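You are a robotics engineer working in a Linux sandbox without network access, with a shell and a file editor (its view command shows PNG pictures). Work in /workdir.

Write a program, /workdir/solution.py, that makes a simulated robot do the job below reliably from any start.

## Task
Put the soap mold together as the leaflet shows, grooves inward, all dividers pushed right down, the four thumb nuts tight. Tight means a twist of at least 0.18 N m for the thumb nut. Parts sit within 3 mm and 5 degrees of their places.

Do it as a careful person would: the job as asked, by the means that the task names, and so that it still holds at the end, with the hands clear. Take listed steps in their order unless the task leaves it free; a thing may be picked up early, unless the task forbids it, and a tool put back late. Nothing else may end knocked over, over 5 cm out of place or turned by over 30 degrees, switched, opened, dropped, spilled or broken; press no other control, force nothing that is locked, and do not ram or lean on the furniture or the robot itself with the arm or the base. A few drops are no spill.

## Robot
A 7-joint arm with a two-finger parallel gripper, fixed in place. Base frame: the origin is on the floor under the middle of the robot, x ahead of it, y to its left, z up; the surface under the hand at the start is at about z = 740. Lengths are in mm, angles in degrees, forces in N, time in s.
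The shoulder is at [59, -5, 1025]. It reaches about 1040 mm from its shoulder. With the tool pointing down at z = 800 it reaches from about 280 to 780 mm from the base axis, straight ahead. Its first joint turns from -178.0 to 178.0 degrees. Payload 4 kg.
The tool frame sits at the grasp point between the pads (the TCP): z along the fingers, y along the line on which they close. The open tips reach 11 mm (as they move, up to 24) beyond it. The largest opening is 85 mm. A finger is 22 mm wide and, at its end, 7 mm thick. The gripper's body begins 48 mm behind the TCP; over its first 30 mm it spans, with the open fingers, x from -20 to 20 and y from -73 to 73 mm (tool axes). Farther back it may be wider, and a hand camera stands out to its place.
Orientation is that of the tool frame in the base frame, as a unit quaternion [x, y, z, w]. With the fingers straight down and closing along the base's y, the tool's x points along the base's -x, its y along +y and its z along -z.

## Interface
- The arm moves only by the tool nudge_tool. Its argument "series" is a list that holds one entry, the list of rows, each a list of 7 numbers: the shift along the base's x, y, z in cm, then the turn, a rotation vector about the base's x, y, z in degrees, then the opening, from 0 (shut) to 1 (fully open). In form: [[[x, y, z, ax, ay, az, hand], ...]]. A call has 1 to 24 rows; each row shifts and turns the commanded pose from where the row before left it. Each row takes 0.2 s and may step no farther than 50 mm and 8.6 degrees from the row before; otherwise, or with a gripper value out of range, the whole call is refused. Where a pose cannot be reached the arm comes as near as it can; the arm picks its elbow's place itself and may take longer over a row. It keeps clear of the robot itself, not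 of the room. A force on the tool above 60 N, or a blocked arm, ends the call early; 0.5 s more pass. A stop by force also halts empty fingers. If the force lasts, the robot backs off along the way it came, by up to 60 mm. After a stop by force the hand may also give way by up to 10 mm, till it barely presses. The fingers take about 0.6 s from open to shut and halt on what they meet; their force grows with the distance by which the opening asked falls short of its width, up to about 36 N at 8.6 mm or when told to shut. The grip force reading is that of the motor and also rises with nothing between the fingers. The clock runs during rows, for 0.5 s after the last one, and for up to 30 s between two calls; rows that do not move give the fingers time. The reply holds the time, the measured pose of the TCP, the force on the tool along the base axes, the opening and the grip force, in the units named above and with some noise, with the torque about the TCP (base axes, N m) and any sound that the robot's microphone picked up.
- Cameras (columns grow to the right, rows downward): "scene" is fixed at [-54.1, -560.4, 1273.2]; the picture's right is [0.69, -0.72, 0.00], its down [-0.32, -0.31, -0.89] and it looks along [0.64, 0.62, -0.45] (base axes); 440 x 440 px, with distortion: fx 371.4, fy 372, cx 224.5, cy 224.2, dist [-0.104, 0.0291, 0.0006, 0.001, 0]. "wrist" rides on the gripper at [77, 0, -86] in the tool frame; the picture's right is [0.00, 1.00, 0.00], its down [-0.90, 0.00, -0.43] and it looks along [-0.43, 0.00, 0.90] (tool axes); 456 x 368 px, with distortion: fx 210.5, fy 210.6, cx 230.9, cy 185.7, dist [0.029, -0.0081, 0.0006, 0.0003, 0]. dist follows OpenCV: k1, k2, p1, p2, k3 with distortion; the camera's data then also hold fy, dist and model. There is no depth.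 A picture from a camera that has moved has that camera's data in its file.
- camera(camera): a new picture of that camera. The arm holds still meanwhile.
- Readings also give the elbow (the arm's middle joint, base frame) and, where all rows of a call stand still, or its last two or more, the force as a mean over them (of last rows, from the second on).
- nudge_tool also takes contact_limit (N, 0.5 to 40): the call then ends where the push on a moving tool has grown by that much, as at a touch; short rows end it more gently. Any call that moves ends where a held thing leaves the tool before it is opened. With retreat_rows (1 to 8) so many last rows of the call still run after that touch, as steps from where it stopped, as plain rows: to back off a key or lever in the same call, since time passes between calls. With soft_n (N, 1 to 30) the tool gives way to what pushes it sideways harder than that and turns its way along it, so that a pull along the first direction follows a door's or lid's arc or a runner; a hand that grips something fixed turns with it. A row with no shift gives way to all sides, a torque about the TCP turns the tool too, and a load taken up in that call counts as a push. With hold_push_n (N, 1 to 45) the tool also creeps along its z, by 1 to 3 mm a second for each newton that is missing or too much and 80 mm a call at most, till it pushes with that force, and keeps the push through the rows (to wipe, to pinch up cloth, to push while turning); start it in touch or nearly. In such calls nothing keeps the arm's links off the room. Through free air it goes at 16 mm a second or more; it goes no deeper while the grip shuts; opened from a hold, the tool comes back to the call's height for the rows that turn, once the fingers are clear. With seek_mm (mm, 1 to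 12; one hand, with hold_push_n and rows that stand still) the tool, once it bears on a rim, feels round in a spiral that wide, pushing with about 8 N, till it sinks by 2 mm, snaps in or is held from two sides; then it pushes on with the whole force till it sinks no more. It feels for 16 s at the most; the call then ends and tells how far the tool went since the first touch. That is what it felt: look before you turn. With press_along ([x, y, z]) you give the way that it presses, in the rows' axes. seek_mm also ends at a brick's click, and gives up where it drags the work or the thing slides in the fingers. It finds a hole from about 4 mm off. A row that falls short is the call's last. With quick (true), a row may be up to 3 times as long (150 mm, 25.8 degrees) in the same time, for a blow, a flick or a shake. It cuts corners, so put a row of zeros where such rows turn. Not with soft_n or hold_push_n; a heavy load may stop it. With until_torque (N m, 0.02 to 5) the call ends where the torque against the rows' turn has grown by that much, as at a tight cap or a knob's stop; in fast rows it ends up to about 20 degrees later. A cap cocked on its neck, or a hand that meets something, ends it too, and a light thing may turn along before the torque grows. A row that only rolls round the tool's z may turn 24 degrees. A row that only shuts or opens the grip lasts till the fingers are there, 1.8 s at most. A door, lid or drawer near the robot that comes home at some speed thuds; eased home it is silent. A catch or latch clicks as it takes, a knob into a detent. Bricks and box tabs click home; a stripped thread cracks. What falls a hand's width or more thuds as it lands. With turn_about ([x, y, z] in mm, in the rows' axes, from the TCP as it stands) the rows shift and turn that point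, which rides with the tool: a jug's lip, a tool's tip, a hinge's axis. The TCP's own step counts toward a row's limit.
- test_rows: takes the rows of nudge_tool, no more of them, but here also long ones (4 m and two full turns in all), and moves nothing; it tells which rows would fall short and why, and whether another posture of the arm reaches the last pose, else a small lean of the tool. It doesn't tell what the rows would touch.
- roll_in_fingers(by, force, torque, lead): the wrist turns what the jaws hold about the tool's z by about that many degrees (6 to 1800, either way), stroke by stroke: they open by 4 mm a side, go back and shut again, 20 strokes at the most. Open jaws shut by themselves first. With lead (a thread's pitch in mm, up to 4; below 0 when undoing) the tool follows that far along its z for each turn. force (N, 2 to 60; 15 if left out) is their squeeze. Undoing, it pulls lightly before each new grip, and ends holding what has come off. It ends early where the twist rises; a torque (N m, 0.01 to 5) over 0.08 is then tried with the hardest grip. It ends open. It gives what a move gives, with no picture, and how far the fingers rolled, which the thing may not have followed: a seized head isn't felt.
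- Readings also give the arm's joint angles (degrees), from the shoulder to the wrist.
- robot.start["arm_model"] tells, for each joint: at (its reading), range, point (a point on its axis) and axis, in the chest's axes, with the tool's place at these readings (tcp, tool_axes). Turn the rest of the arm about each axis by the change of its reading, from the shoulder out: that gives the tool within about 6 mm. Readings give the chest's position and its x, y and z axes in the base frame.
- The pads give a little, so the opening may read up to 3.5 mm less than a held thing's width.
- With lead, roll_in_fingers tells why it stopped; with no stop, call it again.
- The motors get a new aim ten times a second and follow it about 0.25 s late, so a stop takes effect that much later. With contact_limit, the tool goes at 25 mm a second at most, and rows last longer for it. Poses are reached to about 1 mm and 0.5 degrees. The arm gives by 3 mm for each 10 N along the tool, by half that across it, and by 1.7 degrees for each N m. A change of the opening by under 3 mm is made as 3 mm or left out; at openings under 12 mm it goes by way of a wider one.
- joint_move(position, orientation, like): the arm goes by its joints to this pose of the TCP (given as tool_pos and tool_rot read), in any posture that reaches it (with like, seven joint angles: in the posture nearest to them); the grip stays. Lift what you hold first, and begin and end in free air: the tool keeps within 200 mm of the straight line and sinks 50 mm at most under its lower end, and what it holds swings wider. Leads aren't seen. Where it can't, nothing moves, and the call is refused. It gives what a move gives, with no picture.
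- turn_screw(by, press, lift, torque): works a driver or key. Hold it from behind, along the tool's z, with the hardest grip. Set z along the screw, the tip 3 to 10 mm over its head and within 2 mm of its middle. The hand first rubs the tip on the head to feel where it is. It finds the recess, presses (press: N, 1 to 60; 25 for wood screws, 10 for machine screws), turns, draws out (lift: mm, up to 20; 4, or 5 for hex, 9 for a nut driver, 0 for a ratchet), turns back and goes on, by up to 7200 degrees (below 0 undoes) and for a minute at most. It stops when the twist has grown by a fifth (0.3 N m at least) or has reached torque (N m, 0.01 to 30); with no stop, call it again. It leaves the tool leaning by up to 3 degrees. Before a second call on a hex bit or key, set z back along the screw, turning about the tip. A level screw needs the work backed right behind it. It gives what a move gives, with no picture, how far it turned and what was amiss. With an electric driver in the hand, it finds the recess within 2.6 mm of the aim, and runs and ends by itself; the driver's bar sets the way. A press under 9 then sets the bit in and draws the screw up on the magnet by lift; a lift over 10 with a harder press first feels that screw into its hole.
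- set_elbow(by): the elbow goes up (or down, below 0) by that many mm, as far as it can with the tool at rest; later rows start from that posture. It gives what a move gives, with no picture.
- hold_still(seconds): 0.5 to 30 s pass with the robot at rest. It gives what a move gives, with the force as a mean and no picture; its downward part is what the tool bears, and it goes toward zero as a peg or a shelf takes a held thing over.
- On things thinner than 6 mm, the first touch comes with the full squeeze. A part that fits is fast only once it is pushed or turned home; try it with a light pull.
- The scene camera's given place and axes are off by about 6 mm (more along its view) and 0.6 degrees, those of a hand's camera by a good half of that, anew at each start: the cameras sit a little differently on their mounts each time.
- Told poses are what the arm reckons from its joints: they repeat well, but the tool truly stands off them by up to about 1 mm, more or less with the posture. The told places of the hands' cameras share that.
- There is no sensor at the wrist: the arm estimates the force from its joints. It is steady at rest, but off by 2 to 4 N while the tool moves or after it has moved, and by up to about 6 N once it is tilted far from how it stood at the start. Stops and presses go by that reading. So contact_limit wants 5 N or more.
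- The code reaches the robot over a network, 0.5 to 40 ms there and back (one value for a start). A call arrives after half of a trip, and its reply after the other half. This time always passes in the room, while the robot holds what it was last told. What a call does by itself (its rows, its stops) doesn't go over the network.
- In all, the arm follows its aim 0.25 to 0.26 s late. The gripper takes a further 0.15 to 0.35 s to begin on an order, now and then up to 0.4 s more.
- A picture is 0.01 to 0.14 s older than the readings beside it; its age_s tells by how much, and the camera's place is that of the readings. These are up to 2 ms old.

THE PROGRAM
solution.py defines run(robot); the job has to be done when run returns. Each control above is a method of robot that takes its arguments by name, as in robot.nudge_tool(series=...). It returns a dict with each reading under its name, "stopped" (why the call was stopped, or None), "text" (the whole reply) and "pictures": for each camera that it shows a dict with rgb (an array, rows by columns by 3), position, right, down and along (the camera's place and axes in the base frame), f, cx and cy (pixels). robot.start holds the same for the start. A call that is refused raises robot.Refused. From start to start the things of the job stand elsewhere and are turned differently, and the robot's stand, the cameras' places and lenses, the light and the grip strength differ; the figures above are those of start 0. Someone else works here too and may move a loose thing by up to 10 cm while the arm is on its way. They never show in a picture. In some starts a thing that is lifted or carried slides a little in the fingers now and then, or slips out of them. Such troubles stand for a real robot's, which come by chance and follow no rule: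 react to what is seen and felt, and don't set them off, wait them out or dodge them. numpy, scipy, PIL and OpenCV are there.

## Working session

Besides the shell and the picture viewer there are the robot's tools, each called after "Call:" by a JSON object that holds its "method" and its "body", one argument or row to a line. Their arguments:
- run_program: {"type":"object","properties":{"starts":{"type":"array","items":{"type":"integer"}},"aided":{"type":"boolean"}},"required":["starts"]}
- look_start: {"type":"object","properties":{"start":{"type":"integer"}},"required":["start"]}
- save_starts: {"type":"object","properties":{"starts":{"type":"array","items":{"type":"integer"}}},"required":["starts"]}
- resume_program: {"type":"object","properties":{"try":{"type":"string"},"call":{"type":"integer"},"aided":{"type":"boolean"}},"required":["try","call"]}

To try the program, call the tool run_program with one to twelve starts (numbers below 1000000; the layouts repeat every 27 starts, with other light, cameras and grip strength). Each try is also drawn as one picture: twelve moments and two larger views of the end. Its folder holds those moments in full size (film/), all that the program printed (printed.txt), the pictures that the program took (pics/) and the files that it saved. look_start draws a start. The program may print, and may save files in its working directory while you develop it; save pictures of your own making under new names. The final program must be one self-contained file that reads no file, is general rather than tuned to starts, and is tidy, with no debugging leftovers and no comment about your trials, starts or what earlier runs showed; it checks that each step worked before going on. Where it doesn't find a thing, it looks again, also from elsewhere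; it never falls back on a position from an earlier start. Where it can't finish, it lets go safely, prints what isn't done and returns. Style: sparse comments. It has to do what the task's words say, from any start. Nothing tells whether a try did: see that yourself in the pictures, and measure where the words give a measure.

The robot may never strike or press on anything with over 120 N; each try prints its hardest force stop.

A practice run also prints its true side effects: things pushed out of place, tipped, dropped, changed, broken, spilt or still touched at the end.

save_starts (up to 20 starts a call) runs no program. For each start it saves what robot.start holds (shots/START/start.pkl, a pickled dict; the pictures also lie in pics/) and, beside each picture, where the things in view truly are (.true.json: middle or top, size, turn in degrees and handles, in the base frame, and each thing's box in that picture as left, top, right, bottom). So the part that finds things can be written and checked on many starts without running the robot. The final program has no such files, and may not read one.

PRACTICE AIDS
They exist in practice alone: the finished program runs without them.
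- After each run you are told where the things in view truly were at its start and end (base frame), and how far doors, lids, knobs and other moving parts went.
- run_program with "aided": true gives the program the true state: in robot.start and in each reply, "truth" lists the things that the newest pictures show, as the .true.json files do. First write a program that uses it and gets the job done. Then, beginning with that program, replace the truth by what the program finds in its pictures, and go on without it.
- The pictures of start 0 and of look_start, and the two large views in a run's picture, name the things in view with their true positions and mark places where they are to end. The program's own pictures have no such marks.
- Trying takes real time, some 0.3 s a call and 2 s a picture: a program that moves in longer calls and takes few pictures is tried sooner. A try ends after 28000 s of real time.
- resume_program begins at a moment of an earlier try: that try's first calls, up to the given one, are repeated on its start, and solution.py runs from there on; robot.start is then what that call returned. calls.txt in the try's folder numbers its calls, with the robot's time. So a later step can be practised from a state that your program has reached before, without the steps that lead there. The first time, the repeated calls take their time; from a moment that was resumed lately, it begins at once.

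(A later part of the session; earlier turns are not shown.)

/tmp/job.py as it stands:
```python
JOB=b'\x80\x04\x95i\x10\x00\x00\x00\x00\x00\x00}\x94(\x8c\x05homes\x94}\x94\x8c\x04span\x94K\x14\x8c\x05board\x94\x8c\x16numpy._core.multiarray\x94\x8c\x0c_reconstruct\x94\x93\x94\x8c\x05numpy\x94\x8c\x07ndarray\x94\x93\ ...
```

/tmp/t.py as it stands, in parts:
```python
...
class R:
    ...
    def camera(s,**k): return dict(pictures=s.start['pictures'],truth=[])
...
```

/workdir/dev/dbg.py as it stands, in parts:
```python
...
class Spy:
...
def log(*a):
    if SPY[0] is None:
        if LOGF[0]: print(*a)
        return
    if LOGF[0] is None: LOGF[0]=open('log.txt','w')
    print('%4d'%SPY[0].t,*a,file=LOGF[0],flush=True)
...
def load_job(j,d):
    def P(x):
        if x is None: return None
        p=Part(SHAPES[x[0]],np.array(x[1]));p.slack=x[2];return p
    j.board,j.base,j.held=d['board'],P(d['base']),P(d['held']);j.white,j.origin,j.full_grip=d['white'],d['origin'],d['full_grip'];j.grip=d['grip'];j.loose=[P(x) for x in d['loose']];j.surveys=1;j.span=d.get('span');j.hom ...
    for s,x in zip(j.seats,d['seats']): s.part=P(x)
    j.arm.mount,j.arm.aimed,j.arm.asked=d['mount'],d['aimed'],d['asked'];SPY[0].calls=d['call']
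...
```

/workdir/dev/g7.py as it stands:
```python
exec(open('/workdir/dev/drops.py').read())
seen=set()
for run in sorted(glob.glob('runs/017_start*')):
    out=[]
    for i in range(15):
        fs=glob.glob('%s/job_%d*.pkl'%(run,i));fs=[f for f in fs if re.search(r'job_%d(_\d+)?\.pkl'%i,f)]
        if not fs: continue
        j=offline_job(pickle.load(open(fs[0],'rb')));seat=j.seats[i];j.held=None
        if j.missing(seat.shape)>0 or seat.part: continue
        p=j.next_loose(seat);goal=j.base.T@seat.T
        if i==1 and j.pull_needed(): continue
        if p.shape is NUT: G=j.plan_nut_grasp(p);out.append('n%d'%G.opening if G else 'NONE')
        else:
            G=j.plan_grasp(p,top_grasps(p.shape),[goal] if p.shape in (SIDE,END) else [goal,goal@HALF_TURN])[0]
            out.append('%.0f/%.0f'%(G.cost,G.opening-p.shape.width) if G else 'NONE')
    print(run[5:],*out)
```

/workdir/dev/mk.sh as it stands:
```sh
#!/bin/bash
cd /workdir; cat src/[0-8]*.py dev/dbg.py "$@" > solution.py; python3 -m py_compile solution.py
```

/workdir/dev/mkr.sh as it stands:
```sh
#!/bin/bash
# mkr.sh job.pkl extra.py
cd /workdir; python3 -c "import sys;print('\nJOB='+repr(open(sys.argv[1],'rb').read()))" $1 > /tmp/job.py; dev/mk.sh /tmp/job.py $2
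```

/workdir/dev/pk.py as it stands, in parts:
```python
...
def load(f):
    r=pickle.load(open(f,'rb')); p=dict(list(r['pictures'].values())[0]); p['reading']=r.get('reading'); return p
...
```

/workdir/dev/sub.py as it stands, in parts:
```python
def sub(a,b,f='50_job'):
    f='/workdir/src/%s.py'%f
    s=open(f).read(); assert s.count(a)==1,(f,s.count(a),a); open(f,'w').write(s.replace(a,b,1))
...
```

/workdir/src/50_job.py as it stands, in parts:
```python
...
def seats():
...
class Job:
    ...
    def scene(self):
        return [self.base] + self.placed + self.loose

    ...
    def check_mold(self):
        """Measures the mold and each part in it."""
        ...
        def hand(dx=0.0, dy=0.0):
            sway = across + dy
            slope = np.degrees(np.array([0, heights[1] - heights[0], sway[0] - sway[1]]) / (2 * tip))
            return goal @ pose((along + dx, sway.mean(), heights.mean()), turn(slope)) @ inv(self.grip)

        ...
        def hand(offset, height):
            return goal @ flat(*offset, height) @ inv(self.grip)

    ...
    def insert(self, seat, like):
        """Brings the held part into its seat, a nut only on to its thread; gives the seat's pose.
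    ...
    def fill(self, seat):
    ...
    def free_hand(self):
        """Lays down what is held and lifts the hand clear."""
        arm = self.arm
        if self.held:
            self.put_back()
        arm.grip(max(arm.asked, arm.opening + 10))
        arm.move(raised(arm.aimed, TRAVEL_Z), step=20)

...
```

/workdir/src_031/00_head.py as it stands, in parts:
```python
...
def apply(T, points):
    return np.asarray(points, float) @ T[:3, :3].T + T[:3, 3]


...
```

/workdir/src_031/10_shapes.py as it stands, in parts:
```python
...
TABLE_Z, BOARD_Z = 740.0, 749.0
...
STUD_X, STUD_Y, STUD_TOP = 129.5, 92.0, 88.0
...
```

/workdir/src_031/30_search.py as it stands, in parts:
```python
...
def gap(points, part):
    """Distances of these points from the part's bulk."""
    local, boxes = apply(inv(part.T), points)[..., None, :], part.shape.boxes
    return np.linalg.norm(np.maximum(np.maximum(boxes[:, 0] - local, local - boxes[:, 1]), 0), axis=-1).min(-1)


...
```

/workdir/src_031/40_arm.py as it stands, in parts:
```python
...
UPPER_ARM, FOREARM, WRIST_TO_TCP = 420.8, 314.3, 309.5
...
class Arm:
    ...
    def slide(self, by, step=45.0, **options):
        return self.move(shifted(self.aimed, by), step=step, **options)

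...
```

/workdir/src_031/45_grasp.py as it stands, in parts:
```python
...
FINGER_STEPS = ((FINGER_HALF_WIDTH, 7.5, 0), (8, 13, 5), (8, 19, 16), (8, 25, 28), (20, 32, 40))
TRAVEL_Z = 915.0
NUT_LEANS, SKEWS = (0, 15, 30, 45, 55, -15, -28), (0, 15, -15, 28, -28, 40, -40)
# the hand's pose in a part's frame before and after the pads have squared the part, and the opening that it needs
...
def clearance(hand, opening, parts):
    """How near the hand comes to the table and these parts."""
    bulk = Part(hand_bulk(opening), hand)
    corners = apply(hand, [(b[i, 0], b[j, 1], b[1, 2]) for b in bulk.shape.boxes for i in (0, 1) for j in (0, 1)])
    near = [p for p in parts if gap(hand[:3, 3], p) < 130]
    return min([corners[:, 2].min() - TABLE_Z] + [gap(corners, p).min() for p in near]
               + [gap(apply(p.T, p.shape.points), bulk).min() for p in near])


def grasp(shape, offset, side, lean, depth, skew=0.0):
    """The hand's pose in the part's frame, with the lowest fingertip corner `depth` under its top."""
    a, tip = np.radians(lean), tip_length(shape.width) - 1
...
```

View /workdir/v/a.png

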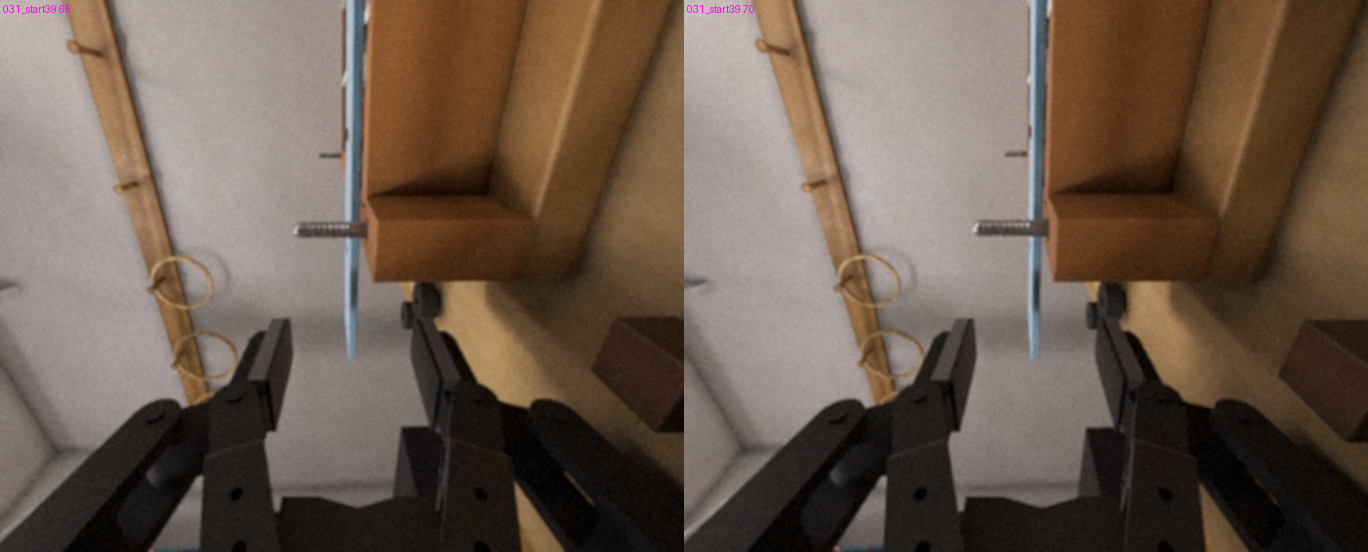

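```bash
cd /workdir; python3 - <<'E'
import sys; sys.path.insert(0,'dev')
from sub import *
sub('''    near = [p for p in parts if gap(hand[:3, 3], p) < 130]
    return min([corners[:, 2].min() - TABLE_Z] + [gap(corners, p).min() for p in near]
               + [gap(apply(p.T, p.shape.points), bulk).min() for p in near])
''','''    near = [p for p in parts if gap(hand[:3, 3], p) < 130]
    spine = apply(hand, -np.outer(WRIST_BALLS[0], Z))
    low = (spine[:, 2] - WRIST_BALLS[1]).min()
    return min([corners[:, 2].min() - TABLE_Z, low - TABLE_Z] + [gap(corners, p).min() for p in near]
               + [gap(apply(p.T, p.shape.points), bulk).min() for p in near]
               + [(gap(spine, p) - WRIST_BALLS[1]).min() for p in parts if low < BOARD_Z + STUD_TOP + 10])
''','src/45_grasp.py')
sub('''TRAVEL_Z = 915.0
''','''# distances behind the TCP and radii of balls that enclose the wrist
WRIST_BALLS = np.array([(130, 165, 200, 235, 270, WRIST_TO_TCP), (48, 50, 52, 60, 72, 85)])
TRAVEL_Z = 915.0
''','src/45_grasp.py')
E
cat > dev/e17.py <<'E'

def run(robot):
    robot=Spy(robot); robot.start=dict(robot.start,pictures=robot.camera(camera="wrist")["pictures"]); job=Job(robot); load_job(job,pickle.loads(JOB)); arm=job.arm
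    robot.camera(camera='scene'); log(arm.reading['joint angles'],arm.reading['elbow'])
    arm.aimed=arm.T
    try:
        arm.slide(Z*60,step=15); job.free_hand(); job.check_mold(); job.fill(job.seats[6])
    except Exception: log(traceback.format_exc())
E
dev/mkr.sh runs/031_start39/job_6_306.pkl dev/e17.py; sed -n 318,323p runs/031_start39/calls.txt; python3 dev/g7.py; SRC=src_031 python3 dev/g7.py
```

```text
318 508.0 s camera
319 509.4 s nudge_tool
320 510.9 s nudge_tool
321 511.6 s nudge_tool
322 512.4 s nudge_tool
323 513.9 s nudge_tool
017_start13 0/16 0/16 0/16 0/16 0/16 0/16 0/16 0/16 n42 n42 n42
017_start14 0/16 0/16 0/16 0/16 0/16 0/16 0/16 0/16 0/16 7/16 16/16 n42 n42
017_start16 0/16 10/16 10/16 0/16 0/16 0/16 0/16 0/16 36/16 n42 n42
017_start18 0/16 0/16 0/16 0/16 0/16 0/16 30/16 9/16 n42
017_start19 0/16 0/16 0/16 0/16 0/16 0/16 0/16 0/16 0/16 10/16 0/16 n42 n42 n42
017_start2 0/16 0/16 10/16 0/16 0/16 0/16 0/16 0/16 29/16 9/16 n42 n42 n42
017_start20 10/16 10/16 20/16 0/16 0/16 0/16 0/16 n42
017_start21 8/9 0/16 10/16 0/16 0/9 0/16 0/16 0/16 19/16 NONE n42
017_start4 0/16 0/16 0/16 0/16 0/16 0/16 0/16 0/16 0/16 54/9 0/16
017_start7 0/16 10/16 20/16 0/9 0/16 0/16 0/16 0/16 NONE 0/16 n42 n42
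017_start13 0/16 0/16 0/16 0/16 0/16 0/16 0/16 0/16 n42 n42 n42
017_start14 0/16 0/16 0/16 0/16 0/16 0/16 0/16 0/16 0/16 7/16 16/16 n42 n42
017_start16 0/16 10/16 10/16 0/16 0/16 0/16 0/16 0/16 36/16 n42 n42
017_start18 0/16 0/16 0/16 0/16 0/16 0/16 30/16 9/16 n42
017_start19 0/16 0/16 0/16 0/16 0/16 0/16 0/16 0/16 0/16 10/16 0/16 n42 n42 n42
017_start2 0/16 0/16 10/16 0/16 0/16 0/16 0/16 0/16 29/16 9/16 n42 n42 n42
017_start20 10/16 10/16 20/16 0/16 0/16 0/16 0/16 n42
017_start21 8/9 0/16 10/16 0/16 0/9 0/16 0/16 0/16 19/16 NONE n42
017_start4 0/16 0/16 0/16 0/16 0/16 0/16 0/16 0/16 0/16 54/9 0/16
017_start7 0/16 10/16 20/16 0/9 0/16 0/16 0/16 0/16 NONE 0/16 n42 n42Traceback (most recent call last):
  File "<stdin>", line 3, in <module>
  File "/workdir/dev/sub.py", line 3, in sub
    s=open(f).read(); assert s.count(a)==1,(f,s.count(a),a); open(f,'w').write(s.replace(a,b,1))
      ~~~~^^^
FileNotFoundError: [Errno 2] No such file or directory: '/workdir/src/src/45_grasp.py.py'
```

```bash
cd /workdir; cat dev/sub.py; python3 - <<'E'
import sys; sys.path.insert(0,'dev')
from sub import *
sub('''    near = [p for p in parts if gap(hand[:3, 3], p) < 130]
    return min([corners[:, 2].min() - TABLE_Z] + [gap(corners, p).min() for p in near]
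               + [gap(apply(p.T, p.shape.points), bulk).min() for p in near])
''','''    near = [p for p in parts if gap(hand[:3, 3], p) < 130]
    spine = apply(hand, -np.outer(WRIST_BALLS[0], Z))
    low = (spine[:, 2] - WRIST_BALLS[1]).min()
    return min([corners[:, 2].min() - TABLE_Z, low - TABLE_Z] + [gap(corners, p).min() for p in near]
               + [gap(apply(p.T, p.shape.points), bulk).min() for p in near]
               + [(gap(spine, p) - WRIST_BALLS[1]).min() for p in parts if low < BOARD_Z + STUD_TOP + 10])
''','45_grasp')
sub('''TRAVEL_Z = 915.0
''','''# distances behind the TCP and radii of balls that enclose the wrist
WRIST_BALLS = np.array([(130, 165, 200, 235, 270, WRIST_TO_TCP), (48, 50, 52, 60, 72, 85)])
TRAVEL_Z = 915.0
''','45_grasp')
E
dev/mkr.sh runs/031_start39/job_6_306.pkl dev/e17.py; python3 dev/g7.py
```

```text
def sub(a,b,f='50_job'):
    f='/workdir/src/%s.py'%f
    s=open(f).read(); assert s.count(a)==1,(f,s.count(a),a); open(f,'w').write(s.replace(a,b,1))
def between(a,b,new,f='50_job'):
    f='/workdir/src/%s.py'%f
    s=open(f).read(); i=s.index(a); j=s.index(b,i) if b else len(s); open(f,'w').write(s[:i]+new+s[j:])
017_start13 0/16 0/16 0/16 0/16 0/16 0/16 0/16 0/16 n42 n42 n42
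017_start14 0/16 0/16 0/16 0/16 0/16 0/16 0/16 0/16 0/16 7/16 16/16 n42 n42
017_start16 0/16 10/16 10/16 0/16 0/16 0/16 0/16 0/16 36/16 n42 n42
017_start18 0/16 0/16 0/16 0/16 0/16 0/16 30/16 9/16 n42
017_start19 0/16 0/16 0/16 0/16 0/16 0/16 0/16 0/16 0/16 10/16 0/16 n42 n42 n42
017_start2 0/16 0/16 10/16 0/16 0/16 0/16 0/16 0/16 29/16 9/16 n42 n42 n42
017_start20 10/16 10/16 20/16 0/16 0/16 0/16 0/16 n42
017_start21 8/9 0/16 10/16 0/16 0/9 0/16 0/16 0/16 19/16 NONE n42
017_start4 0/16 0/16 0/16 0/16 0/16 0/16 0/16 0/16 0/16 54/9 0/16
017_start7 0/16 10/16 20/16 0/9 0/16 0/16 0/16 0/16 NONE 0/16 n42 n42
```

Call:
{"method": "resume_program", "body": {
  "try": "031_start39",
  "call": 320,
  "aided": true
}}

```text
start 39: the program ran to its end; ended at 622 s after 76 calls; force stops 0; side effects: none; picture: runs/032_start39/film.png
truly, at the start (base frame, mm): mold base middle [558.0, 189.0, 793.0], turned -90.0 degrees; grooved side middle [522.0, 389.0, 771.0], turned -180.0 degrees; mold end middle [522.0, 499.0, 771.0], turned -180.0 degrees; long divider middle [523.0, -11.0, 771.0], turned 0.0 degrees; clamp batten middle [437.0, 640.0, 751.0], turned -93.0 degrees; grooved side middle [522.0, 444.0, 771.0], turned 0.0 degrees; mold end middle [522.0, 544.0, 771.0], turned 0.0 degrees; long divider middle [523.0, -49.0, 771.0], turned 0.0 degrees; clamp batten middle [579.0, -233.0, 754.0], turned 89.0 degrees; cross divider middle [524.0, -87.0, 771.0], turned 0.0 degrees; cross divider middle [524.0, -125.0, 771.0], turned 0.0 degrees; cross divider middle [524.0, -163.0, 771.0], turned 0.0 degrees; thumb nut middle [365.0, 265.0, 756.0], turned -29.0 degrees; thumb nut middle [331.0, 208.0, 747.0], turned -156.0 degrees; thumb nut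 middle [386.0, 143.0, 756.0], turned 99.0 degrees; thumb nut middle [332.0, 136.0, 747.0], turned -7.0 degrees
truly, at the end (base frame, mm): mold base middle [558.0, 189.0, 793.0], turned -90.0 degrees; grooved side middle [466.0, 187.0, 789.0], turned -90.0 degrees; mold end middle [557.0, 304.0, 789.0], turned -179.0 degrees; long divider middle [586.0, 190.0, 789.0], turned 91.0 degrees; clamp batten middle [437.0, 641.0, 751.0], turned -92.0 degrees; grooved side middle [651.0, 190.0, 789.0], turned 90.0 degrees; mold end middle [559.0, 74.0, 789.0], turned 1.0 degrees; long divider middle [530.0, 190.0, 789.0], turned 91.0 degrees; clamp batten middle [579.0, -233.0, 754.0], turned 89.0 degrees; cross divider middle [558.0, 190.0, 789.0], turned 0.0 degrees; cross divider middle [529.0, -124.0, 771.0], turned 0.0 degrees; cross divider middle [527.0, -162.0, 771.0], turned 0.0 degrees; thumb nut middle [365.0, 265.0, 756.0], turned -29.0 degrees; thumb nut middle [331.0, 208.0, 747.0], turned -156.0 degrees; thumb nut middle [386.0, 144.0, 756.0], turned 99.0 degrees; thumb nut middle [332.0, 136.0, 747.0], turned -7.0 degrees
```

```bash
cd /workdir; ls runs/032_start39/pics | head -5; grep -v "hardest\|view" runs/032_start39/log.txt | cut -c1-200 | head -40; python3 -c "
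from PIL import Image; import glob
f=sorted(glob.glob('runs/032_start39/pics/*scene.png'))[-1]; print(f); Image.open(f).resize((1100,1100),Image.LANCZOS).save('v/a.png')"
```

```text
364_wrist.json
364_wrist.png
365_scene.json
365_scene.png
370_wrist.json
 510 [-35.5, 75.1, -0.1, 96.6, -53.0, 94.8, 83.9] [388.0, -240.1, 1133.0]
 512    TEXT the wrist leant on something, up to 12 N
 521   track mold [559.3 189.  749. ] yaw -89.27 rp [ 0.1 -0. ] sup 0.69/2127 | true d [ 1.2 -0.   0. ] yaw -90 tilt 0 moved [ 0.33  0.25  0.01  0.15 -0.03  0.35]
 521    base base [559.3 188.9 749. ] yaw -89.61 rp [ 0. -0.] sup 0.78/315 | true d [ 1.3 -0.1  0. ] yaw -90 tilt 0
 521    high 1.0/0.82 0.2/0.82 -0.6/0.80 0.3/0.74 0.8/0.78 -0.6/0.87
 525   near cross divider [467.  129.3 814. ] yaw -177.91 rp [-90.3  -0.3] sup 0.85/305 | true d [ 0.8 -0.2 -0.1] yaw 2 tilt 90
 525   slid cross divider [467.  129.3 814. ] yaw -177.91 rp [-90.3  -0.3] sup 0.85/305 | true d [ 0.8 -0.2 -0.1] yaw 2 tilt 90
 525   level cross divider [466.8 129.3 813.7] yaw -177.91 rp [-90.1  -0. ] sup 0.90/305 | true d [ 0.6 -0.2 -0.3] yaw 2 tilt 90 5
 525   READY cross divider [466.8 129.3 813.7] yaw -177.91 rp [-90.1  -0. ] sup 0.90/305 | true d [ 0.6 -0.2 -0.3] yaw 2 tilt 90 (array([  35.  ,   -9.18,   43.19,   -0.  , -179.01,  -18.82]), np.floa
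 531   above cross divider [466.  130.  814.2] yaw -177.92 rp [-90.2   0. ] sup 0.85/144 | true d [-0.2  0.6  0.1] yaw 2 tilt 90
 531   found cross divider [466.3 129.7 814.3] yaw -177.88 rp [-90.3   0. ] sup 0.88/447 | true d [0.2 0.2 0.2] yaw 2 tilt 90
 536   gripped [433.   85.6 822. ] err [ 0.06  0.39 -1.29] [ 0.29  0.08 -0.  ] F [1.8, -1.8, 5.8] [-0.53, -0.19, 0.38] w 3.9 40.2 
 549    settle [ 0.66 -1.9  -0.3  -0.24  0.23  0.23] slid -0.2 F [-2.6 -0.2 13. ]
 561     feel 14.0 0 -3.3 [0. 0.] lag [-0.33 -0.2 ] F [-1.3  2.8  0.4]
 561     feel 14.0 0 -6.0 [0. 0.] lag [0.56 0.28] F [-0.8  1.   0.1]
 565     feel 14.0 1 -3.3 [0. 0.] lag [-0.25  0.42] F [ 0.8 -0.6  1.6]
 566     feel 14.0 1 -6.0 [0. 0.] lag [0.39 0.42] F [-0.6 -1.4  2.7]
 567     step 2.0 rock 0 lag [-0.31 -0.28] F [-0.2  0.2  1.8]
 569     sink (0, 0) level 0.1 lag [0. 0.] F [-1.3  0.2  1.7]
 571     press level 0.3 lag [ 9.73 10.49] F [-7.1  1.6 23.6]
 571   laid down [489.6 -88.2 793. ] err [-0.23 -0.54  0.03] [ 0.12 -0.36 -0.1 ] F [-7.1, 1.6, 23.6] [-0.04, 0.23, -0.01] w 3.9 40.4 
 579   near cross divider [524.7 -86.9 751.1] yaw -179.93 rp [-0.  -0.1] sup 0.77/277 | true d [1.7 0.1 2.6] yaw 0 tilt 0
 579   slid cross divider [524.7 -86.9 751.1] yaw -179.93 rp [-0.  -0.1] sup 0.77/277 | true d [1.7 0.1 2.6] yaw 0 tilt 0
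 579   level cross divider [524.5 -87.  748.9] yaw -179.94 rp [ 0. -0.] sup 0.87/276 | true d [1.5 0.  0.4] yaw 0 tilt 0 0.3
 579   plan [  0.     0.    36.16   0.     0.   180.  ] 20.0
 582   above cross divider [524.2 -87.4 748.7] yaw -179.93 rp [0.2 0.1] sup 0.99/154 | true d [ 1.2 -0.3  0.2] yaw 0 tilt 0
 582   found cross divider [524.2 -87.3 748.6] yaw -179.92 rp [0. 0.] sup 0.88/366 | true d [ 1.2 -0.3  0.1] yaw 0 tilt 0
 587   gripped [523.6 -87.5 784.7] err [-0.61 -0.19 -0.02] [0.25 0.   0.27] F [0.8, 0.0, 1.8] [-0.14, 0.2, 0.11] w 3.9 39.8 
 591    true {'name': 'cross divider', 'centre': [563.0, 202.0, 879.0], 'size': [162.0, 4.0, 45.0], 'yaw': 0.0, 'tilt': 0, 'foot_top_z': [856.0, 901.0]} mine [564.34 201.46 878.06]
 591   stayed mold [559.6 188.1 749. ] yaw -89.61 rp [-0. -0.] sup 0.76/669 | true d [ 1.7 -0.9  0. ] yaw -90 tilt 0 moved [ 0.79  0.34  0.   -0.05 -0.01 -0.01]
 596    settle [ 0.78  0.27  0.78  0.34 -0.12 -0.09] slid -0.8 F [-1.6 -2.2 11.8]
 602     feel 45.0 1 -3.3 [0.5 0. ] lag [-0.08 -0.12] F [ 0.  -0.2  0.6]
 603     feel 45.0 1 -6.0 [0.5 0. ] lag [0.06 0.14] F [ 0.  -1.6  2.7]
 606     feel 45.0 0 -3.3 [-0.5  0. ] lag [-0.48 -0.71] F [0.9 0.  1.8]
 606     feel 45.0 0 -6.0 [-0.5  0. ] lag [ 0.42 -0.23] F [-0.4  1.2  2.3]
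 608     step 33.0 rock 0 lag [ 0.52 -0.13] F [-0.5  0.8  2.6]
 612     sink (0, 0) level -0.0 lag [4. 4.] F [ 0.1 -1.   9. ]
 613     press level 0.0 lag [ 9.68 10.33] F [-5.  -1.4 20.1]
 622   track mold [559.2 189.3 749.1] yaw -89.31 rp [ 0.  -0.2] sup 0.67/2558 | true d [1.1 0.5 0.1] yaw -90 tilt 0 moved [-0.43 -0.14  0.09  0.04 -0.17  0.29]
 622    base base [559.2 189.1 749. ] yaw -89.59 rp [-0. -0.] sup 0.70/341 | true d [1.2 0.1 0. ] yaw -90 tilt 0
runs/032_start39/pics/365_scene.png
```

View /workdir/v/a.png

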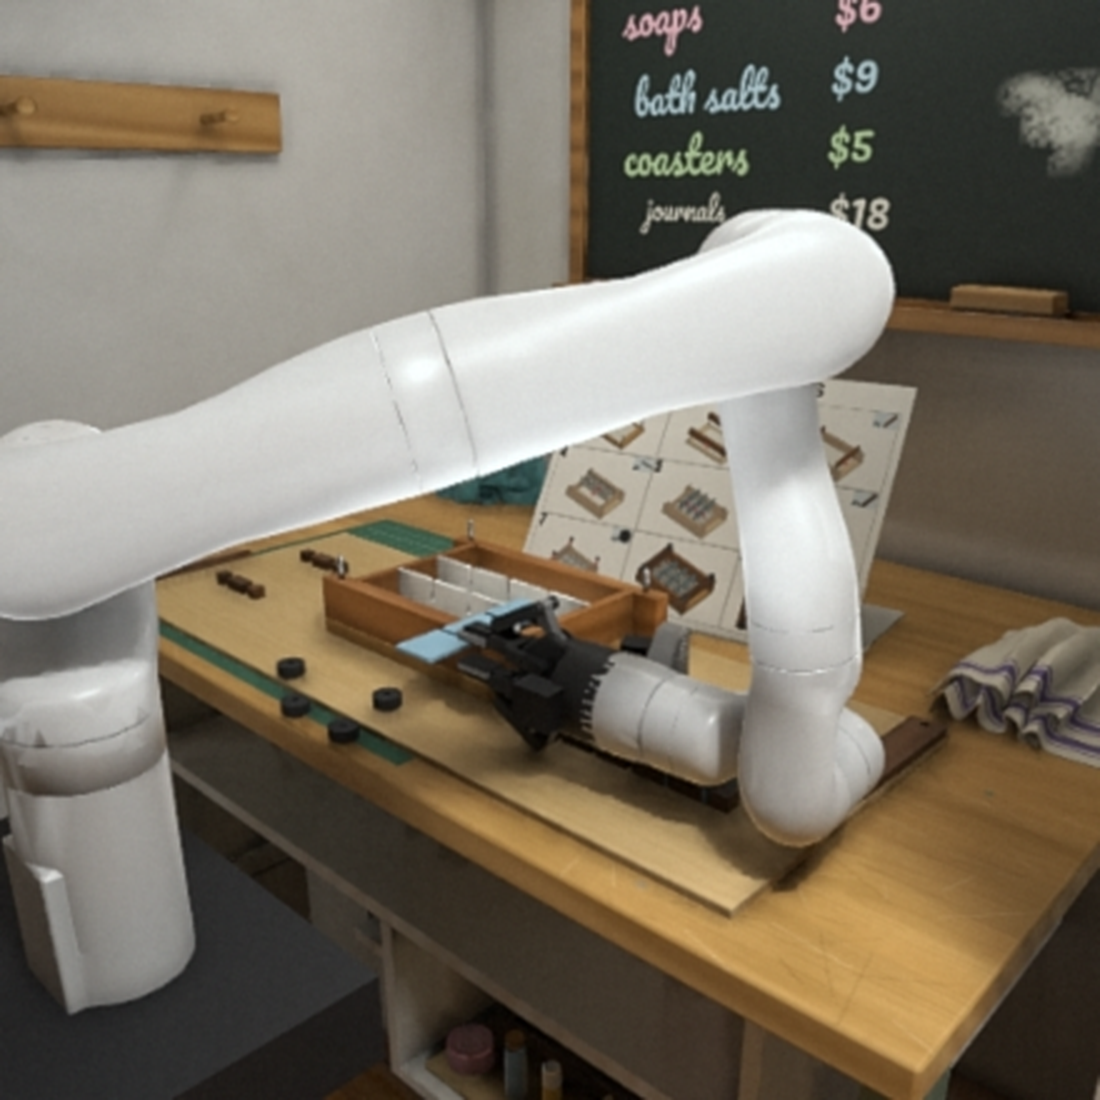

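```bash
cd /workdir; grep -v "view\|TEXT taken" runs/031_start35/log.txt | awk '$1>=160 && $1<=470' | grep -v "cand\|track\|   base\|slid [a-z]" | cut -c1-170 | head -130
```

```text
 160 RETRY the fingers did not get hold of the nut 
 160 === seat 1 side call 96 [15.5, 40.2, -10.8, 94.7, 9.8, 46.1, -30.8]
 166    high 0.6/0.90
 166 pull 20
 171   near nut [507.  169.5 762.4] yaw 134.24 rp [ 0.6 90. ] sup 0.16/95
 175   near nut [507.2 101.4 748.9] yaw -0.00 rp [ 0. -0.] sup 0.81/90
 175   level nut [507.1 101.5 749. ] yaw -0.00 rp [-0. -0.] sup 0.84/90 0.3
 175   READY nut [507.1 101.5 749. ] yaw 0.00 rp [-0. -0.] sup 0.84/90 (array([   0.  ,   -0.  ,   25.53, -180.  ,   -0.  ,    0.  ]), 42, 0) False
 178   above nut [507.2 100.8 748.9] yaw 0.03 rp [-0.  0.] sup 0.90/66
 178   found nut [507.1 100.9 748.8] yaw 0.00 rp [-0. -0.] sup 0.85/157
 184   gripped [507.3 100.9 774.7] err [0.15 0.02 0.36] [0.13 0.12 0.11] F [-1.5, 1.6, 1.2] [-0.22, -0.15, -0.03] w 26.1 23.9 
 185   lay nut 0.11564968420262277 180.0
 190   laid down [476.5 117.  774.5] err [-0.03  0.64 -0.41] [0.11 0.11 0.13] F [-0.6, 1.2, 4.4] [-0.17, 0.14, 0.15] w 26.1 23.1 stopped in row 8: the force on the tool c
 197    high 0.1/0.89
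 206   pulled [541.8 125.4 812.8] err [ 4.  -0.5  0.5] [ 0.42 -0.6   0.13] F [7.0, 1.4, 1.1] [-0.13, 0.32, 0.25] w 20.1 23.9 
 216    high 0.4/0.88
 220   near side [615.4 352.9 750. ] yaw 0.10 rp [1.  0.4] sup 0.63/361
 220   level side [615.4 352.4 749. ] yaw 0.07 rp [ 0. -0.] sup 0.73/286 0.3
 220   plan [35.   0.  35.6  0.   0.   0. ] 36.0
 224   above side [615.5 352.4 748.7] yaw -0.03 rp [0.  0.1] sup 0.76/130
 224   found side [615.6 352.3 748.7] yaw -0.01 rp [0. 0.] sup 0.73/416
 229   gripped [650.4 351.6 784. ] err [-0.16 -0.7  -0.3 ] [-0.14  0.11  0.01] F [-1.6, 0.2, 1.8] [-0.02, 0.01, 0.21] w 20.1 23.9 
 234    in hand 0.79 0.79 [-0.43  0.25  0.36 -0.44  0.3   0.06]
 234    true None mine [726.72 108.67 903.58]
 234   stayed mold [634.   96.9 749. ] yaw -89.47 rp [-0. -0.] sup 0.97/218 moved [-0.03 -0.18 -0.01 -0.   -0.02  0.37]
 239    settle [-0.08  0.19  0.22  0.32 -0.05  0.48] slid -0.5 F [-3.2  0.5  8.6]
 245     feel 70.0 0 -3.3 [0. 0.] lag [-0.36 -1.02] F [-0.8  2.1  0.2]
 246     feel 70.0 0 -6.0 [0. 0.] lag [ 0.25 -1.28] F [-0.7  1.8  0.3]
 249     feel 70.0 1 -3.3 [0. 0.] lag [ 0.12 -0.76] F [ 0.   1.1 -0.7]
 250     feel 70.0 1 -6.0 [0. 0.] lag [-0.83 -1.56] F [ 0.2  1.3 -0.6]
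 252     step 58.0 rock 0 lag [-0.63 -1.36] F [-0.5  1.5  0.7]
 256     feel 51.0 0 -3.3 [0. 0.] lag [ 0.24 -0.42] F [-0.7  0.4 -1.6]
 257     feel 51.0 0 -6.0 [0. 0.] lag [-0.04 -0.48] F [-1.8  1.4 -0.9]
 260     feel 51.0 1 -3.3 [0. 0.] lag [-0.38 -1.26] F [-1.4  1.8 -1.1]
 261     feel 51.0 1 -6.0 [0. 0.] lag [-0.   -1.09] F [-2.1  0.7 -2.2]
 262     step 39.0 rock 0 lag [-0.63 -1.36] F [-1.1  1.5 -0.9]
 267     sink (0, 0) level -0.0 lag [3.63 4.37] F [-3.8  1.2  7.1]
 268     press level -0.2 lag [10.3   9.21] F [-5.4  1.1 14.4]
 277    high 0.4/0.90 -0.2/0.83
 277    grooves 0.83 0.74
 277 === seat 2 end call 178 [6.3, 22.6, 2.1, 118.1, -0.1, 14.1, -2.0]
 282   near end [614.8 407.3 749.3] yaw -179.95 rp [ 0.1 -0.1] sup 0.80/313
 282   level end [614.9 407.3 749. ] yaw -179.95 rp [ 0. -0.] sup 0.79/314 0.3
 282   plan [  0.     0.    35.95   0.     0.   180.  ] 26.0
 286   above end [615.6 407.1 749.3] yaw -179.99 rp [0. 0.] sup 0.92/122
 286   found end [615.4 407.1 749.1] yaw -179.98 rp [ 0. -0.] sup 0.83/434
 291   gripped [614.6 406.1 785. ] err [-0.82 -0.98 -0.08] [ 0.01 -0.24  0.43] F [-1.1, 1.1, 2.6] [0.0, 0.08, 0.15] w 9.9 23.2 
 295    true None mine [633.35 198.81 878.23]
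 295   stayed mold [634.6  96.5 749.1] yaw -89.39 rp [ 0. -0.] sup 0.82/230 moved [ 0.33  0.53  0.01  0.02 -0.01  0.09]
 300    settle [ 0.12 -0.4   0.31 -0.   -0.11 -0.46] slid -0.4 F [-2.4 -1.1 11. ]
 305     feel 45.0 1 -3.3 [2. 0.] lag [-0.8 -0.2] F [-1.7  1.1  1. ]
 306     feel 45.0 1 -6.0 [2. 0.] lag [-0.26 -0.74] F [-0.9  0.5  0.8]
 309     feel 45.0 0 -3.3 [-2.  0.] lag [-0.23  0.03] F [-2.4  0.8  1.4]
 309     feel 45.0 0 -6.0 [-2.  0.] lag [-0.17  0.18] F [-2.3  1.   1.5]
 311     step 33.0 rock 0 lag [-0.07  0.28] F [-0.5  1.4  1.8]
 315     sink (0, 0) level -0.1 lag [3.73 4.07] F [-3.3 -0.3  9.1]
 316     press level -0.2 lag [9.89 9.91] F [-6.4 -1.5 16.9]
 324    high -0.0/0.83 -0.3/0.84 -0.4/0.75
 324    grooves 0.76 0.55
 324 === seat 3 end call 213 [6.0, 22.7, 1.7, 117.8, 0.9, 14.4, -3.4]
 329   near end [615.  452.1 750. ] yaw 0.16 rp [0.1 0.2] sup 0.73/296
 329   level end [615.  452.2 749.1] yaw 0.13 rp [0. 0.] sup 0.77/297 0.3
 329   plan [ -1.5    0.    37.51   0.   -10.     0.  ] 26.0
 333   above end [615.4 452.2 749.4] yaw -0.06 rp [ 0. -0.] sup 0.78/97
 333   found end [615.4 452.2 749.4] yaw 0.03 rp [0. 0.] sup 0.78/394
 338   gripped [613.9 451.9 786.5] err [ 0.   -0.27 -0.4 ] [-0.01 -0.22 -0.03] F [-0.8, -0.3, 1.5] [-0.1, 0.19, 0.2] w 9.9 23.9 
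 343    true None mine [634.62  -5.8  879.09]
 343   stayed mold [636.3  96.7 749. ] yaw -89.77 rp [-0.  0.] sup 0.81/220 moved [ 0.1   1.    0.01 -0.02  0.01 -0.09]
 347    settle [-0.91  0.29 -0.09 -0.03  0.22  0.28] slid -0.3 F [-2.4  0.7 10.1]
 353     feel 45.0 0 -3.3 [-2.  0.] lag [-0.31  0.11] F [-0.7  0.9  1.7]
 354     feel 45.0 0 -6.0 [-2.  0.] lag [-0.29 -0.11] F [-0.8  0.7  2.4]
 356     feel 45.0 1 -3.3 [2. 0.] lag [-1.24  0.23] F [-0.3  1.   0.9]
 357     feel 45.0 1 -6.0 [2. 0.] lag [0.33 0.66] F [-0.1  0.8  0.7]
 358     step 33.0 rock 0 lag [-0.94 -0.27] F [-0.1  0.5  1.9]
 362     sink (0, 0) level 0.2 lag [4.38 4.02] F [-2.3  1.6  7.3]
 364     press level 0.0 lag [10.34  9.28] F [-4.7  0.8 16.8]
 371    high 1.2/0.41 0.2/0.84 -0.4/0.82 0.6/0.61
 371    grooves 0.59 0.66
 375    grooves 0.71 0.76
 375 RETRY the end has its grooves outward 
 375 === seat 3 end call 252 [-1.2, 24.7, 0.2, 118.3, -2.2, 11.9, 2.9]
 380    high 0.2/0.57 0.7/0.81 0.1/0.80
 384   near end [636.  -16.9 767.7] yaw 0.04 rp [ 0.3 -0.1] sup 0.57/320
 384   level end [636.  -17.1 767. ] yaw 0.05 rp [ 0. -0.] sup 0.51/315 0.3
 384   plan [ 0.    0.   35.95  0.    0.    0.  ] 26.0
 387   above end [637.3 -17.  766.9] yaw 0.08 rp [0. 0.] sup 0.72/96
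 387   found end [636.3 -17.  766.6] yaw 0.04 rp [ 0. -0.] sup 0.59/329
 392   gripped [635.4 -16.9 802.3] err [-0.91  0.1  -0.24] [0.1  0.13 0.07] F [-1.5, 0.4, 0.5] [-0.36, 0.02, 0.14] w 9.9 23.3 
 394    true None mine [633.61  -4.27 879.19]
 394   stayed mold [635.3  96.8 749.1] yaw -89.67 rp [-0. -0.] sup 0.78/290 moved [ 0.23  0.9   0.02 -0.   -0.   -0.03]
 399    settle [ 0.15 -0.23  5.24 -0.12 -0.21  0.09] slid -5.5 F [-1.1 -0.1  3.4]
 403    REGRIP 9.9
 409    settle [-0.01 -0.65  0.3  -0.12  0.11 -0.37] slid 0.0 F [-3.3  2.5  9.8]
 414     feel 45.0 0 -3.3 [-2.  0.] lag [1.85 0.54] F [-1.4  2.1  2.5]
 417     feel 45.0 0 -3.3 [-2.8  0.5] lag [1.16 0.43] F [0.6 0.3 1.7]
 418     feel 45.0 0 -6.0 [-2.8  0.5] lag [0.89 0.91] F [-1.1  0.8  3.7]
 420     feel 45.0 1 -3.3 [1.2 0. ] lag [3.04 2.96] F [-1.7  1.6  7.4]
 423     feel 45.0 1 -3.3 [2.  0.5] lag [2.22 3.18] F [-1.2  1.5  5.2]
 425     feel 45.0 1 -3.3 [ 2.  -0.5] lag [2.19 2.81] F [-2.   1.4  4. ]
 428     feel 45.0 1 -3.3 [3. 0.] lag [1.76 2.04] F [-0.1  0.3  3.8]
 430     feel 45.0 1 -3.3 [2.2 2. ] lag [1.67 2.53] F [-2.  -0.7  5.4]
 433     feel 45.0 1 -3.3 [ 2.2 -2. ] lag [2.21 2.59] F [-0.6 -0.6  6.3]
 435     feel 45.0 1 -3.3 [4.  0.5] lag [0.97 2.23] F [0.4 1.  2.9]
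 438     feel 45.0 1 -3.3 [ 3.4 -2. ] lag [1.5  2.69] F [ 0.8 -0.6  3.7]
 440     feel 45.0 1 -3.3 [3.4 2. ] lag [0.86 1.74] F [ 0.7 -0.9  4.4]
 443     feel 45.0 1 -3.3 [0.2 0. ] lag [1.38 2.21] F [0.1 1.3 4.9]
 445     feel 45.0 1 -3.3 [5. 0.] lag [0.42 1.57] F [-4.3  0.4  5.8]
 446     feel 45.0 1 -6.0 [5. 0.] lag [1.76 2.83] F [-2.   0.9  6.2]
 446    FAILED None mine [633.61  -4.27 879.19]
 447   lies mold [635.2  97.6 749.6] yaw -89.46 rp [-0.1 -0.2] sup 0.89/115
 451    high 0.0/0.83 -0.3/0.84 -1.2/0.87
 458    settle [  0.34   0.69 -19.56   0.08   0.31   0.36] slid 19.6 F [-2.1 -0.3 12.3]
 463    REGRIP 9.9
 467    settle [-1.09  0.47 -0.    0.09 -0.49 -0.12] slid 0.2 F [-2.1  0.7 12.7]
```

```bash
cd /workdir; awk '$1>=364 && $1<=384' runs/031_start35/log.txt | cut -c1-170;  grep -v "view\|TEXT taken" runs/031_start35/log.txt | awk '$1>=467 && $1<=720' | grep -v "cand\|track\|   base\|slid [a-z]\|feel" | cut -c1-150 | head -70; python3 -c "
import json,glob
for f in glob.glob('shots/8/pics/*scene*true.json'):
    d=json.load(open(f)); d=d if isinstance(d,list) else d.get('things',d)
    for t in d:
        if 'end' in t['name']: print(t)
"; grep -h "grooves" runs/031_*/log.txt | awk '{print $3-$4}' | sort -n | head -12 | tr '\n' ' '
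```

```text
 364     press level 0.0 lag [10.34  9.28] F [-4.7  0.8 16.8]
 369       view 54 call 246
 371       view 55 call 248
 371   track mold [635.4  97.6 749. ] yaw -89.72 rp [ 0.  -0.1] sup 0.62/1845 moved [-0.82  0.03  0.01  0.01 -0.1  -0.04]
 371    base base [634.8  97.2 749.1] yaw -89.66 rp [0. 0.] sup 0.82/263
 371    high 1.2/0.41 0.2/0.84 -0.4/0.82 0.6/0.61
 371    grooves 0.59 0.66
 373       view 56 call 250
 375       view 57 call 252
 375    grooves 0.71 0.76
 375 RETRY the end has its grooves outward 
 375 === seat 3 end call 252 [-1.2, 24.7, 0.2, 118.3, -2.2, 11.9, 2.9]
 379       view 58 call 256
 380       view 59 call 258
 380   track mold [634.5  97.  749.2] yaw -89.57 rp [0. 0.] sup 0.66/1413 moved [ 0.21 -0.29  0.19  0.01  0.    0.09]
 380    base base [634.4  97.  749. ] yaw -89.64 rp [-0.  0.] sup 0.75/309
 380    high 0.2/0.57 0.7/0.81 0.1/0.80
 383       view 60 call 260
 384       view 61 call 262
 384   near end [636.  -16.9 767.7] yaw 0.04 rp [ 0.3 -0.1] sup 0.57/320
 384     cand end [744.9  55.8 748. ] yaw -89.87 rp [ 0.  -0.3] sup 1.00/41
 384     cand end [744.3 119.9 748.4] yaw -89.95 rp [-0.1 -0.3] sup 1.00/41
 384     cand end [744.4  82.  748.4] yaw 90.05 rp [0.1 0.3] sup 0.97/37
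 384   slid end [636.  -16.9 767.7] yaw 0.04 rp [ 0.3 -0.1] sup 0.57/320
 384   level end [636.  -17.1 767. ] yaw 0.05 rp [ 0. -0.] sup 0.51/315 0.3
 384   plan [ 0.    0.   35.95  0.    0.    0.  ] 26.0
 467    settle [-1.09  0.47 -0.    0.09 -0.49 -0.12] slid 0.2 F [-2.1  0.7 12.7]
 472    true None mine [634.96  -5.25 877.88]
 472   stayed mold [635.2  96.9 749. ] yaw -89.71 rp [0. 0.] sup 0.80/241 moved [-0.54  0.11 -0.    0.02  0.01 -0.07]
 492     step 33.0 rock 0 lag [ 0.15 -0.54] F [-1.   0.8  1.9]
 497     sink (0, 0) level 0.0 lag [4.87 3.15] F [-1.4  2.1  9.7]
 498     press level -0.1 lag [10.08  9.73] F [-5.2  3.2 19.6]
 505    high 0.5/0.44 1.3/0.49 -0.5/0.67 -0.7/0.60
 505    grooves 0.60 0.54
 505 === seat 4 long divider call 344 [23.9, 24.9, 6.2, 113.9, 6.4, 16.7, -15.9]
 510   near long divider [ 615.2 -103.4  748.5] yaw -0.07 rp [-0.2  0.1] sup 0.80/386
 510   level long divider [ 615.2 -103.3  748.8] yaw -0.05 rp [-0.  0.] sup 0.81/383 0.3
 510   plan [ 0.    0.   36.16  0.    0.    0.  ] 20.0
 513   above long divider [ 616.1 -103.   748.8] yaw 0.11 rp [-0.  0.] sup 0.97/91
 513   found long divider [ 615.8 -102.9  748.5] yaw 0.05 rp [-0.  0.] sup 0.83/478
 518   gripped [ 615.2 -103.9  784.3] err [-0.65 -0.98 -0.36] [-0.19 -0.12  0.18] F [-2.2, 0.2, 2.7] [-0.09, -0.18, 0.07] w 4.0 21.1 
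 523    true None mine [725.57  94.66 879.01]
 523   stayed mold [632.3  96.9 749. ] yaw -90.91 rp [-0. -0.] sup 0.72/171 moved [-0.18 -0.99  0.04 -0.02 -0.01 -0.31]
 528    settle [ 0.87  0.24  0.59  0.32  0.04 -0.12] slid -1.0 F [-2.4  0.4  9.8]
 567    FAILED None mine [725.57  94.66 879.01]
 569   lies mold [631.7  99.2 751.1] yaw -90.96 rp [ 0.6 -0.5] sup 0.74/298
 574    high 0.6/0.65 0.4/0.79 -0.6/0.84 0.2/0.83
 578    true None mine [723.7   99.84 879.25]
 578   stayed mold [631.4  98.8 749. ] yaw -90.29 rp [0. 0.] sup 0.74/349 moved [ 0.7  -1.27 -0.    0.    0.01 -0.06]
 583    settle [-0.28 -0.18  0.55  0.43  0.17  0.08] slid -1.6 F [-3.   0.9  8.5]
 595     step 33.0 rock 0 lag [-0.12  0.51] F [-1.8 -0.3  1.3]
 599     sink (0, 0) level -0.1 lag [3.74 4.06] F [-2.9  0.9  9.6]
 600     press level -0.1 lag [10.16  9.85] F [-5.2  0.4 18. ]
 610    high 0.7/0.67 -0.3/0.82 -0.3/0.50 0.1/0.83 -0.9/0.75
 610 === seat 5 long divider call 413 [25.0, 24.9, 7.0, 113.8, 4.3, 17.1, -14.4]
 615   near long divider [ 615.7 -141.3  749. ] yaw 0.01 rp [-0.4  0. ] sup 0.79/379
 615   level long divider [ 615.7 -141.1  749. ] yaw 0.02 rp [-0.  0.] sup 0.82/381 0.3
 615   plan [ 0.    0.   36.16  0.    0.    0.  ] 20.0
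 618   above long divider [ 616.2 -140.9  748.8] yaw 0.15 rp [-0.1 -0. ] sup 0.92/95
 618   found long divider [ 616.1 -140.9  748.7] yaw 0.11 rp [-0.  0.] sup 0.84/486
 623   gripped [ 615.  -140.8  784.8] err [-1.14  0.06 -0.09] [0.27 0.23 0.12] F [-1.3, 1.2, 2.1] [-0.33, 0.1, -0.06] w 4.0 20.6 
 628    true None mine [540.45 101.07 878.83]
 628   stayed mold [631.6  99.8 749.1] yaw -90.45 rp [-0. -0.] sup 0.75/307 moved [-0.13 -0.77  0.06 -0.   -0.   -0.15]
 633    settle [-0.69 -0.36  0.44 -0.24  0.14 -0.25] slid -0.5 F [-3.5  0.9 14.7]
 669    FAILED None mine [540.45 101.07 878.83]
 670   lies mold [632.4 100.3 749.9] yaw -90.39 rp [0.3 0.1] sup 0.76/363
 675    high 1.0/0.72 -0.0/0.79 -0.7/0.77 0.4/0.70 -0.9/0.74
 680    true None mine [540.44 101.   878.38]
 680   stayed mold [631.7 100.5 749. ] yaw -90.37 rp [0.1 0. ] sup 0.80/463 moved [-0.06 -0.99  0.03  0.06  0.01 -0.09]
 684    settle [ 0.4   0.77  0.24  0.32 -0.02  0.21] slid -0.8 F [-4.9 -1.2 13.2]
 696     step 33.0 rock 0 lag [-0.91  0.69] F [-1.7  0.   0.1]
 701     sink (0, 0) level -0.4 lag [3.11 4.07] F [-3.6 -0.2  8.4]
 702     press level -0.4 lag [ 9.99 10.01] F [-5.1 -0.4 17.8]
 711    high 1.6/0.68 -0.4/0.81 -0.0/0.75 0.4/0.69 1.4/0.78 1.0/0.82
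 711 === seat 6 cross divider call 477 [24.6, 25.0, 6.0, 113.6, 7.3, 17.4, -17.5]
 717   near cross divider [ 615.8 -178.6  749.7] yaw -0.07 rp [-0.3  0.4] sup 0.82/278
 717   level cross divider [ 615.8 -178.4  748.9] yaw -0.03 rp [-0.  0.] sup 0.84/279 0.3
 717   plan [ 0.    0.   36.16  0.    0.    0.  ] 20.0
 720   above cross divider [ 615.9 -178.6  748.9] yaw 0.12 rp [-0.1  0. ] sup 0.94/64
 720   found cross divider [ 615.8 -178.6  748.9] yaw 0.07 rp [-0.  0.] sup 0.88/346
{'name': 'mold end', 'centre': [615.0, 406.0, 771.0], 'size': [173.0, 10.0, 45.0], 'yaw': 180.0, 'tilt': 0, 'foot_top_z': [749.0, 794.0], 'box': [113, 229, 158, 244]}
{'name': 'mold end', 'centre': [615.0, 451.0, 771.0], 'size': [173.0, 10.0, 45.0], 'yaw': 0.0, 'tilt': 0, 'foot_top_z': [749.0, 794.0], 'box': [104, 228, 149, 250]}
-0.07 -0.05 0 0.06 0.06 0.07 0.07 0.08 0.09 0.09 0.09 0.1 
```

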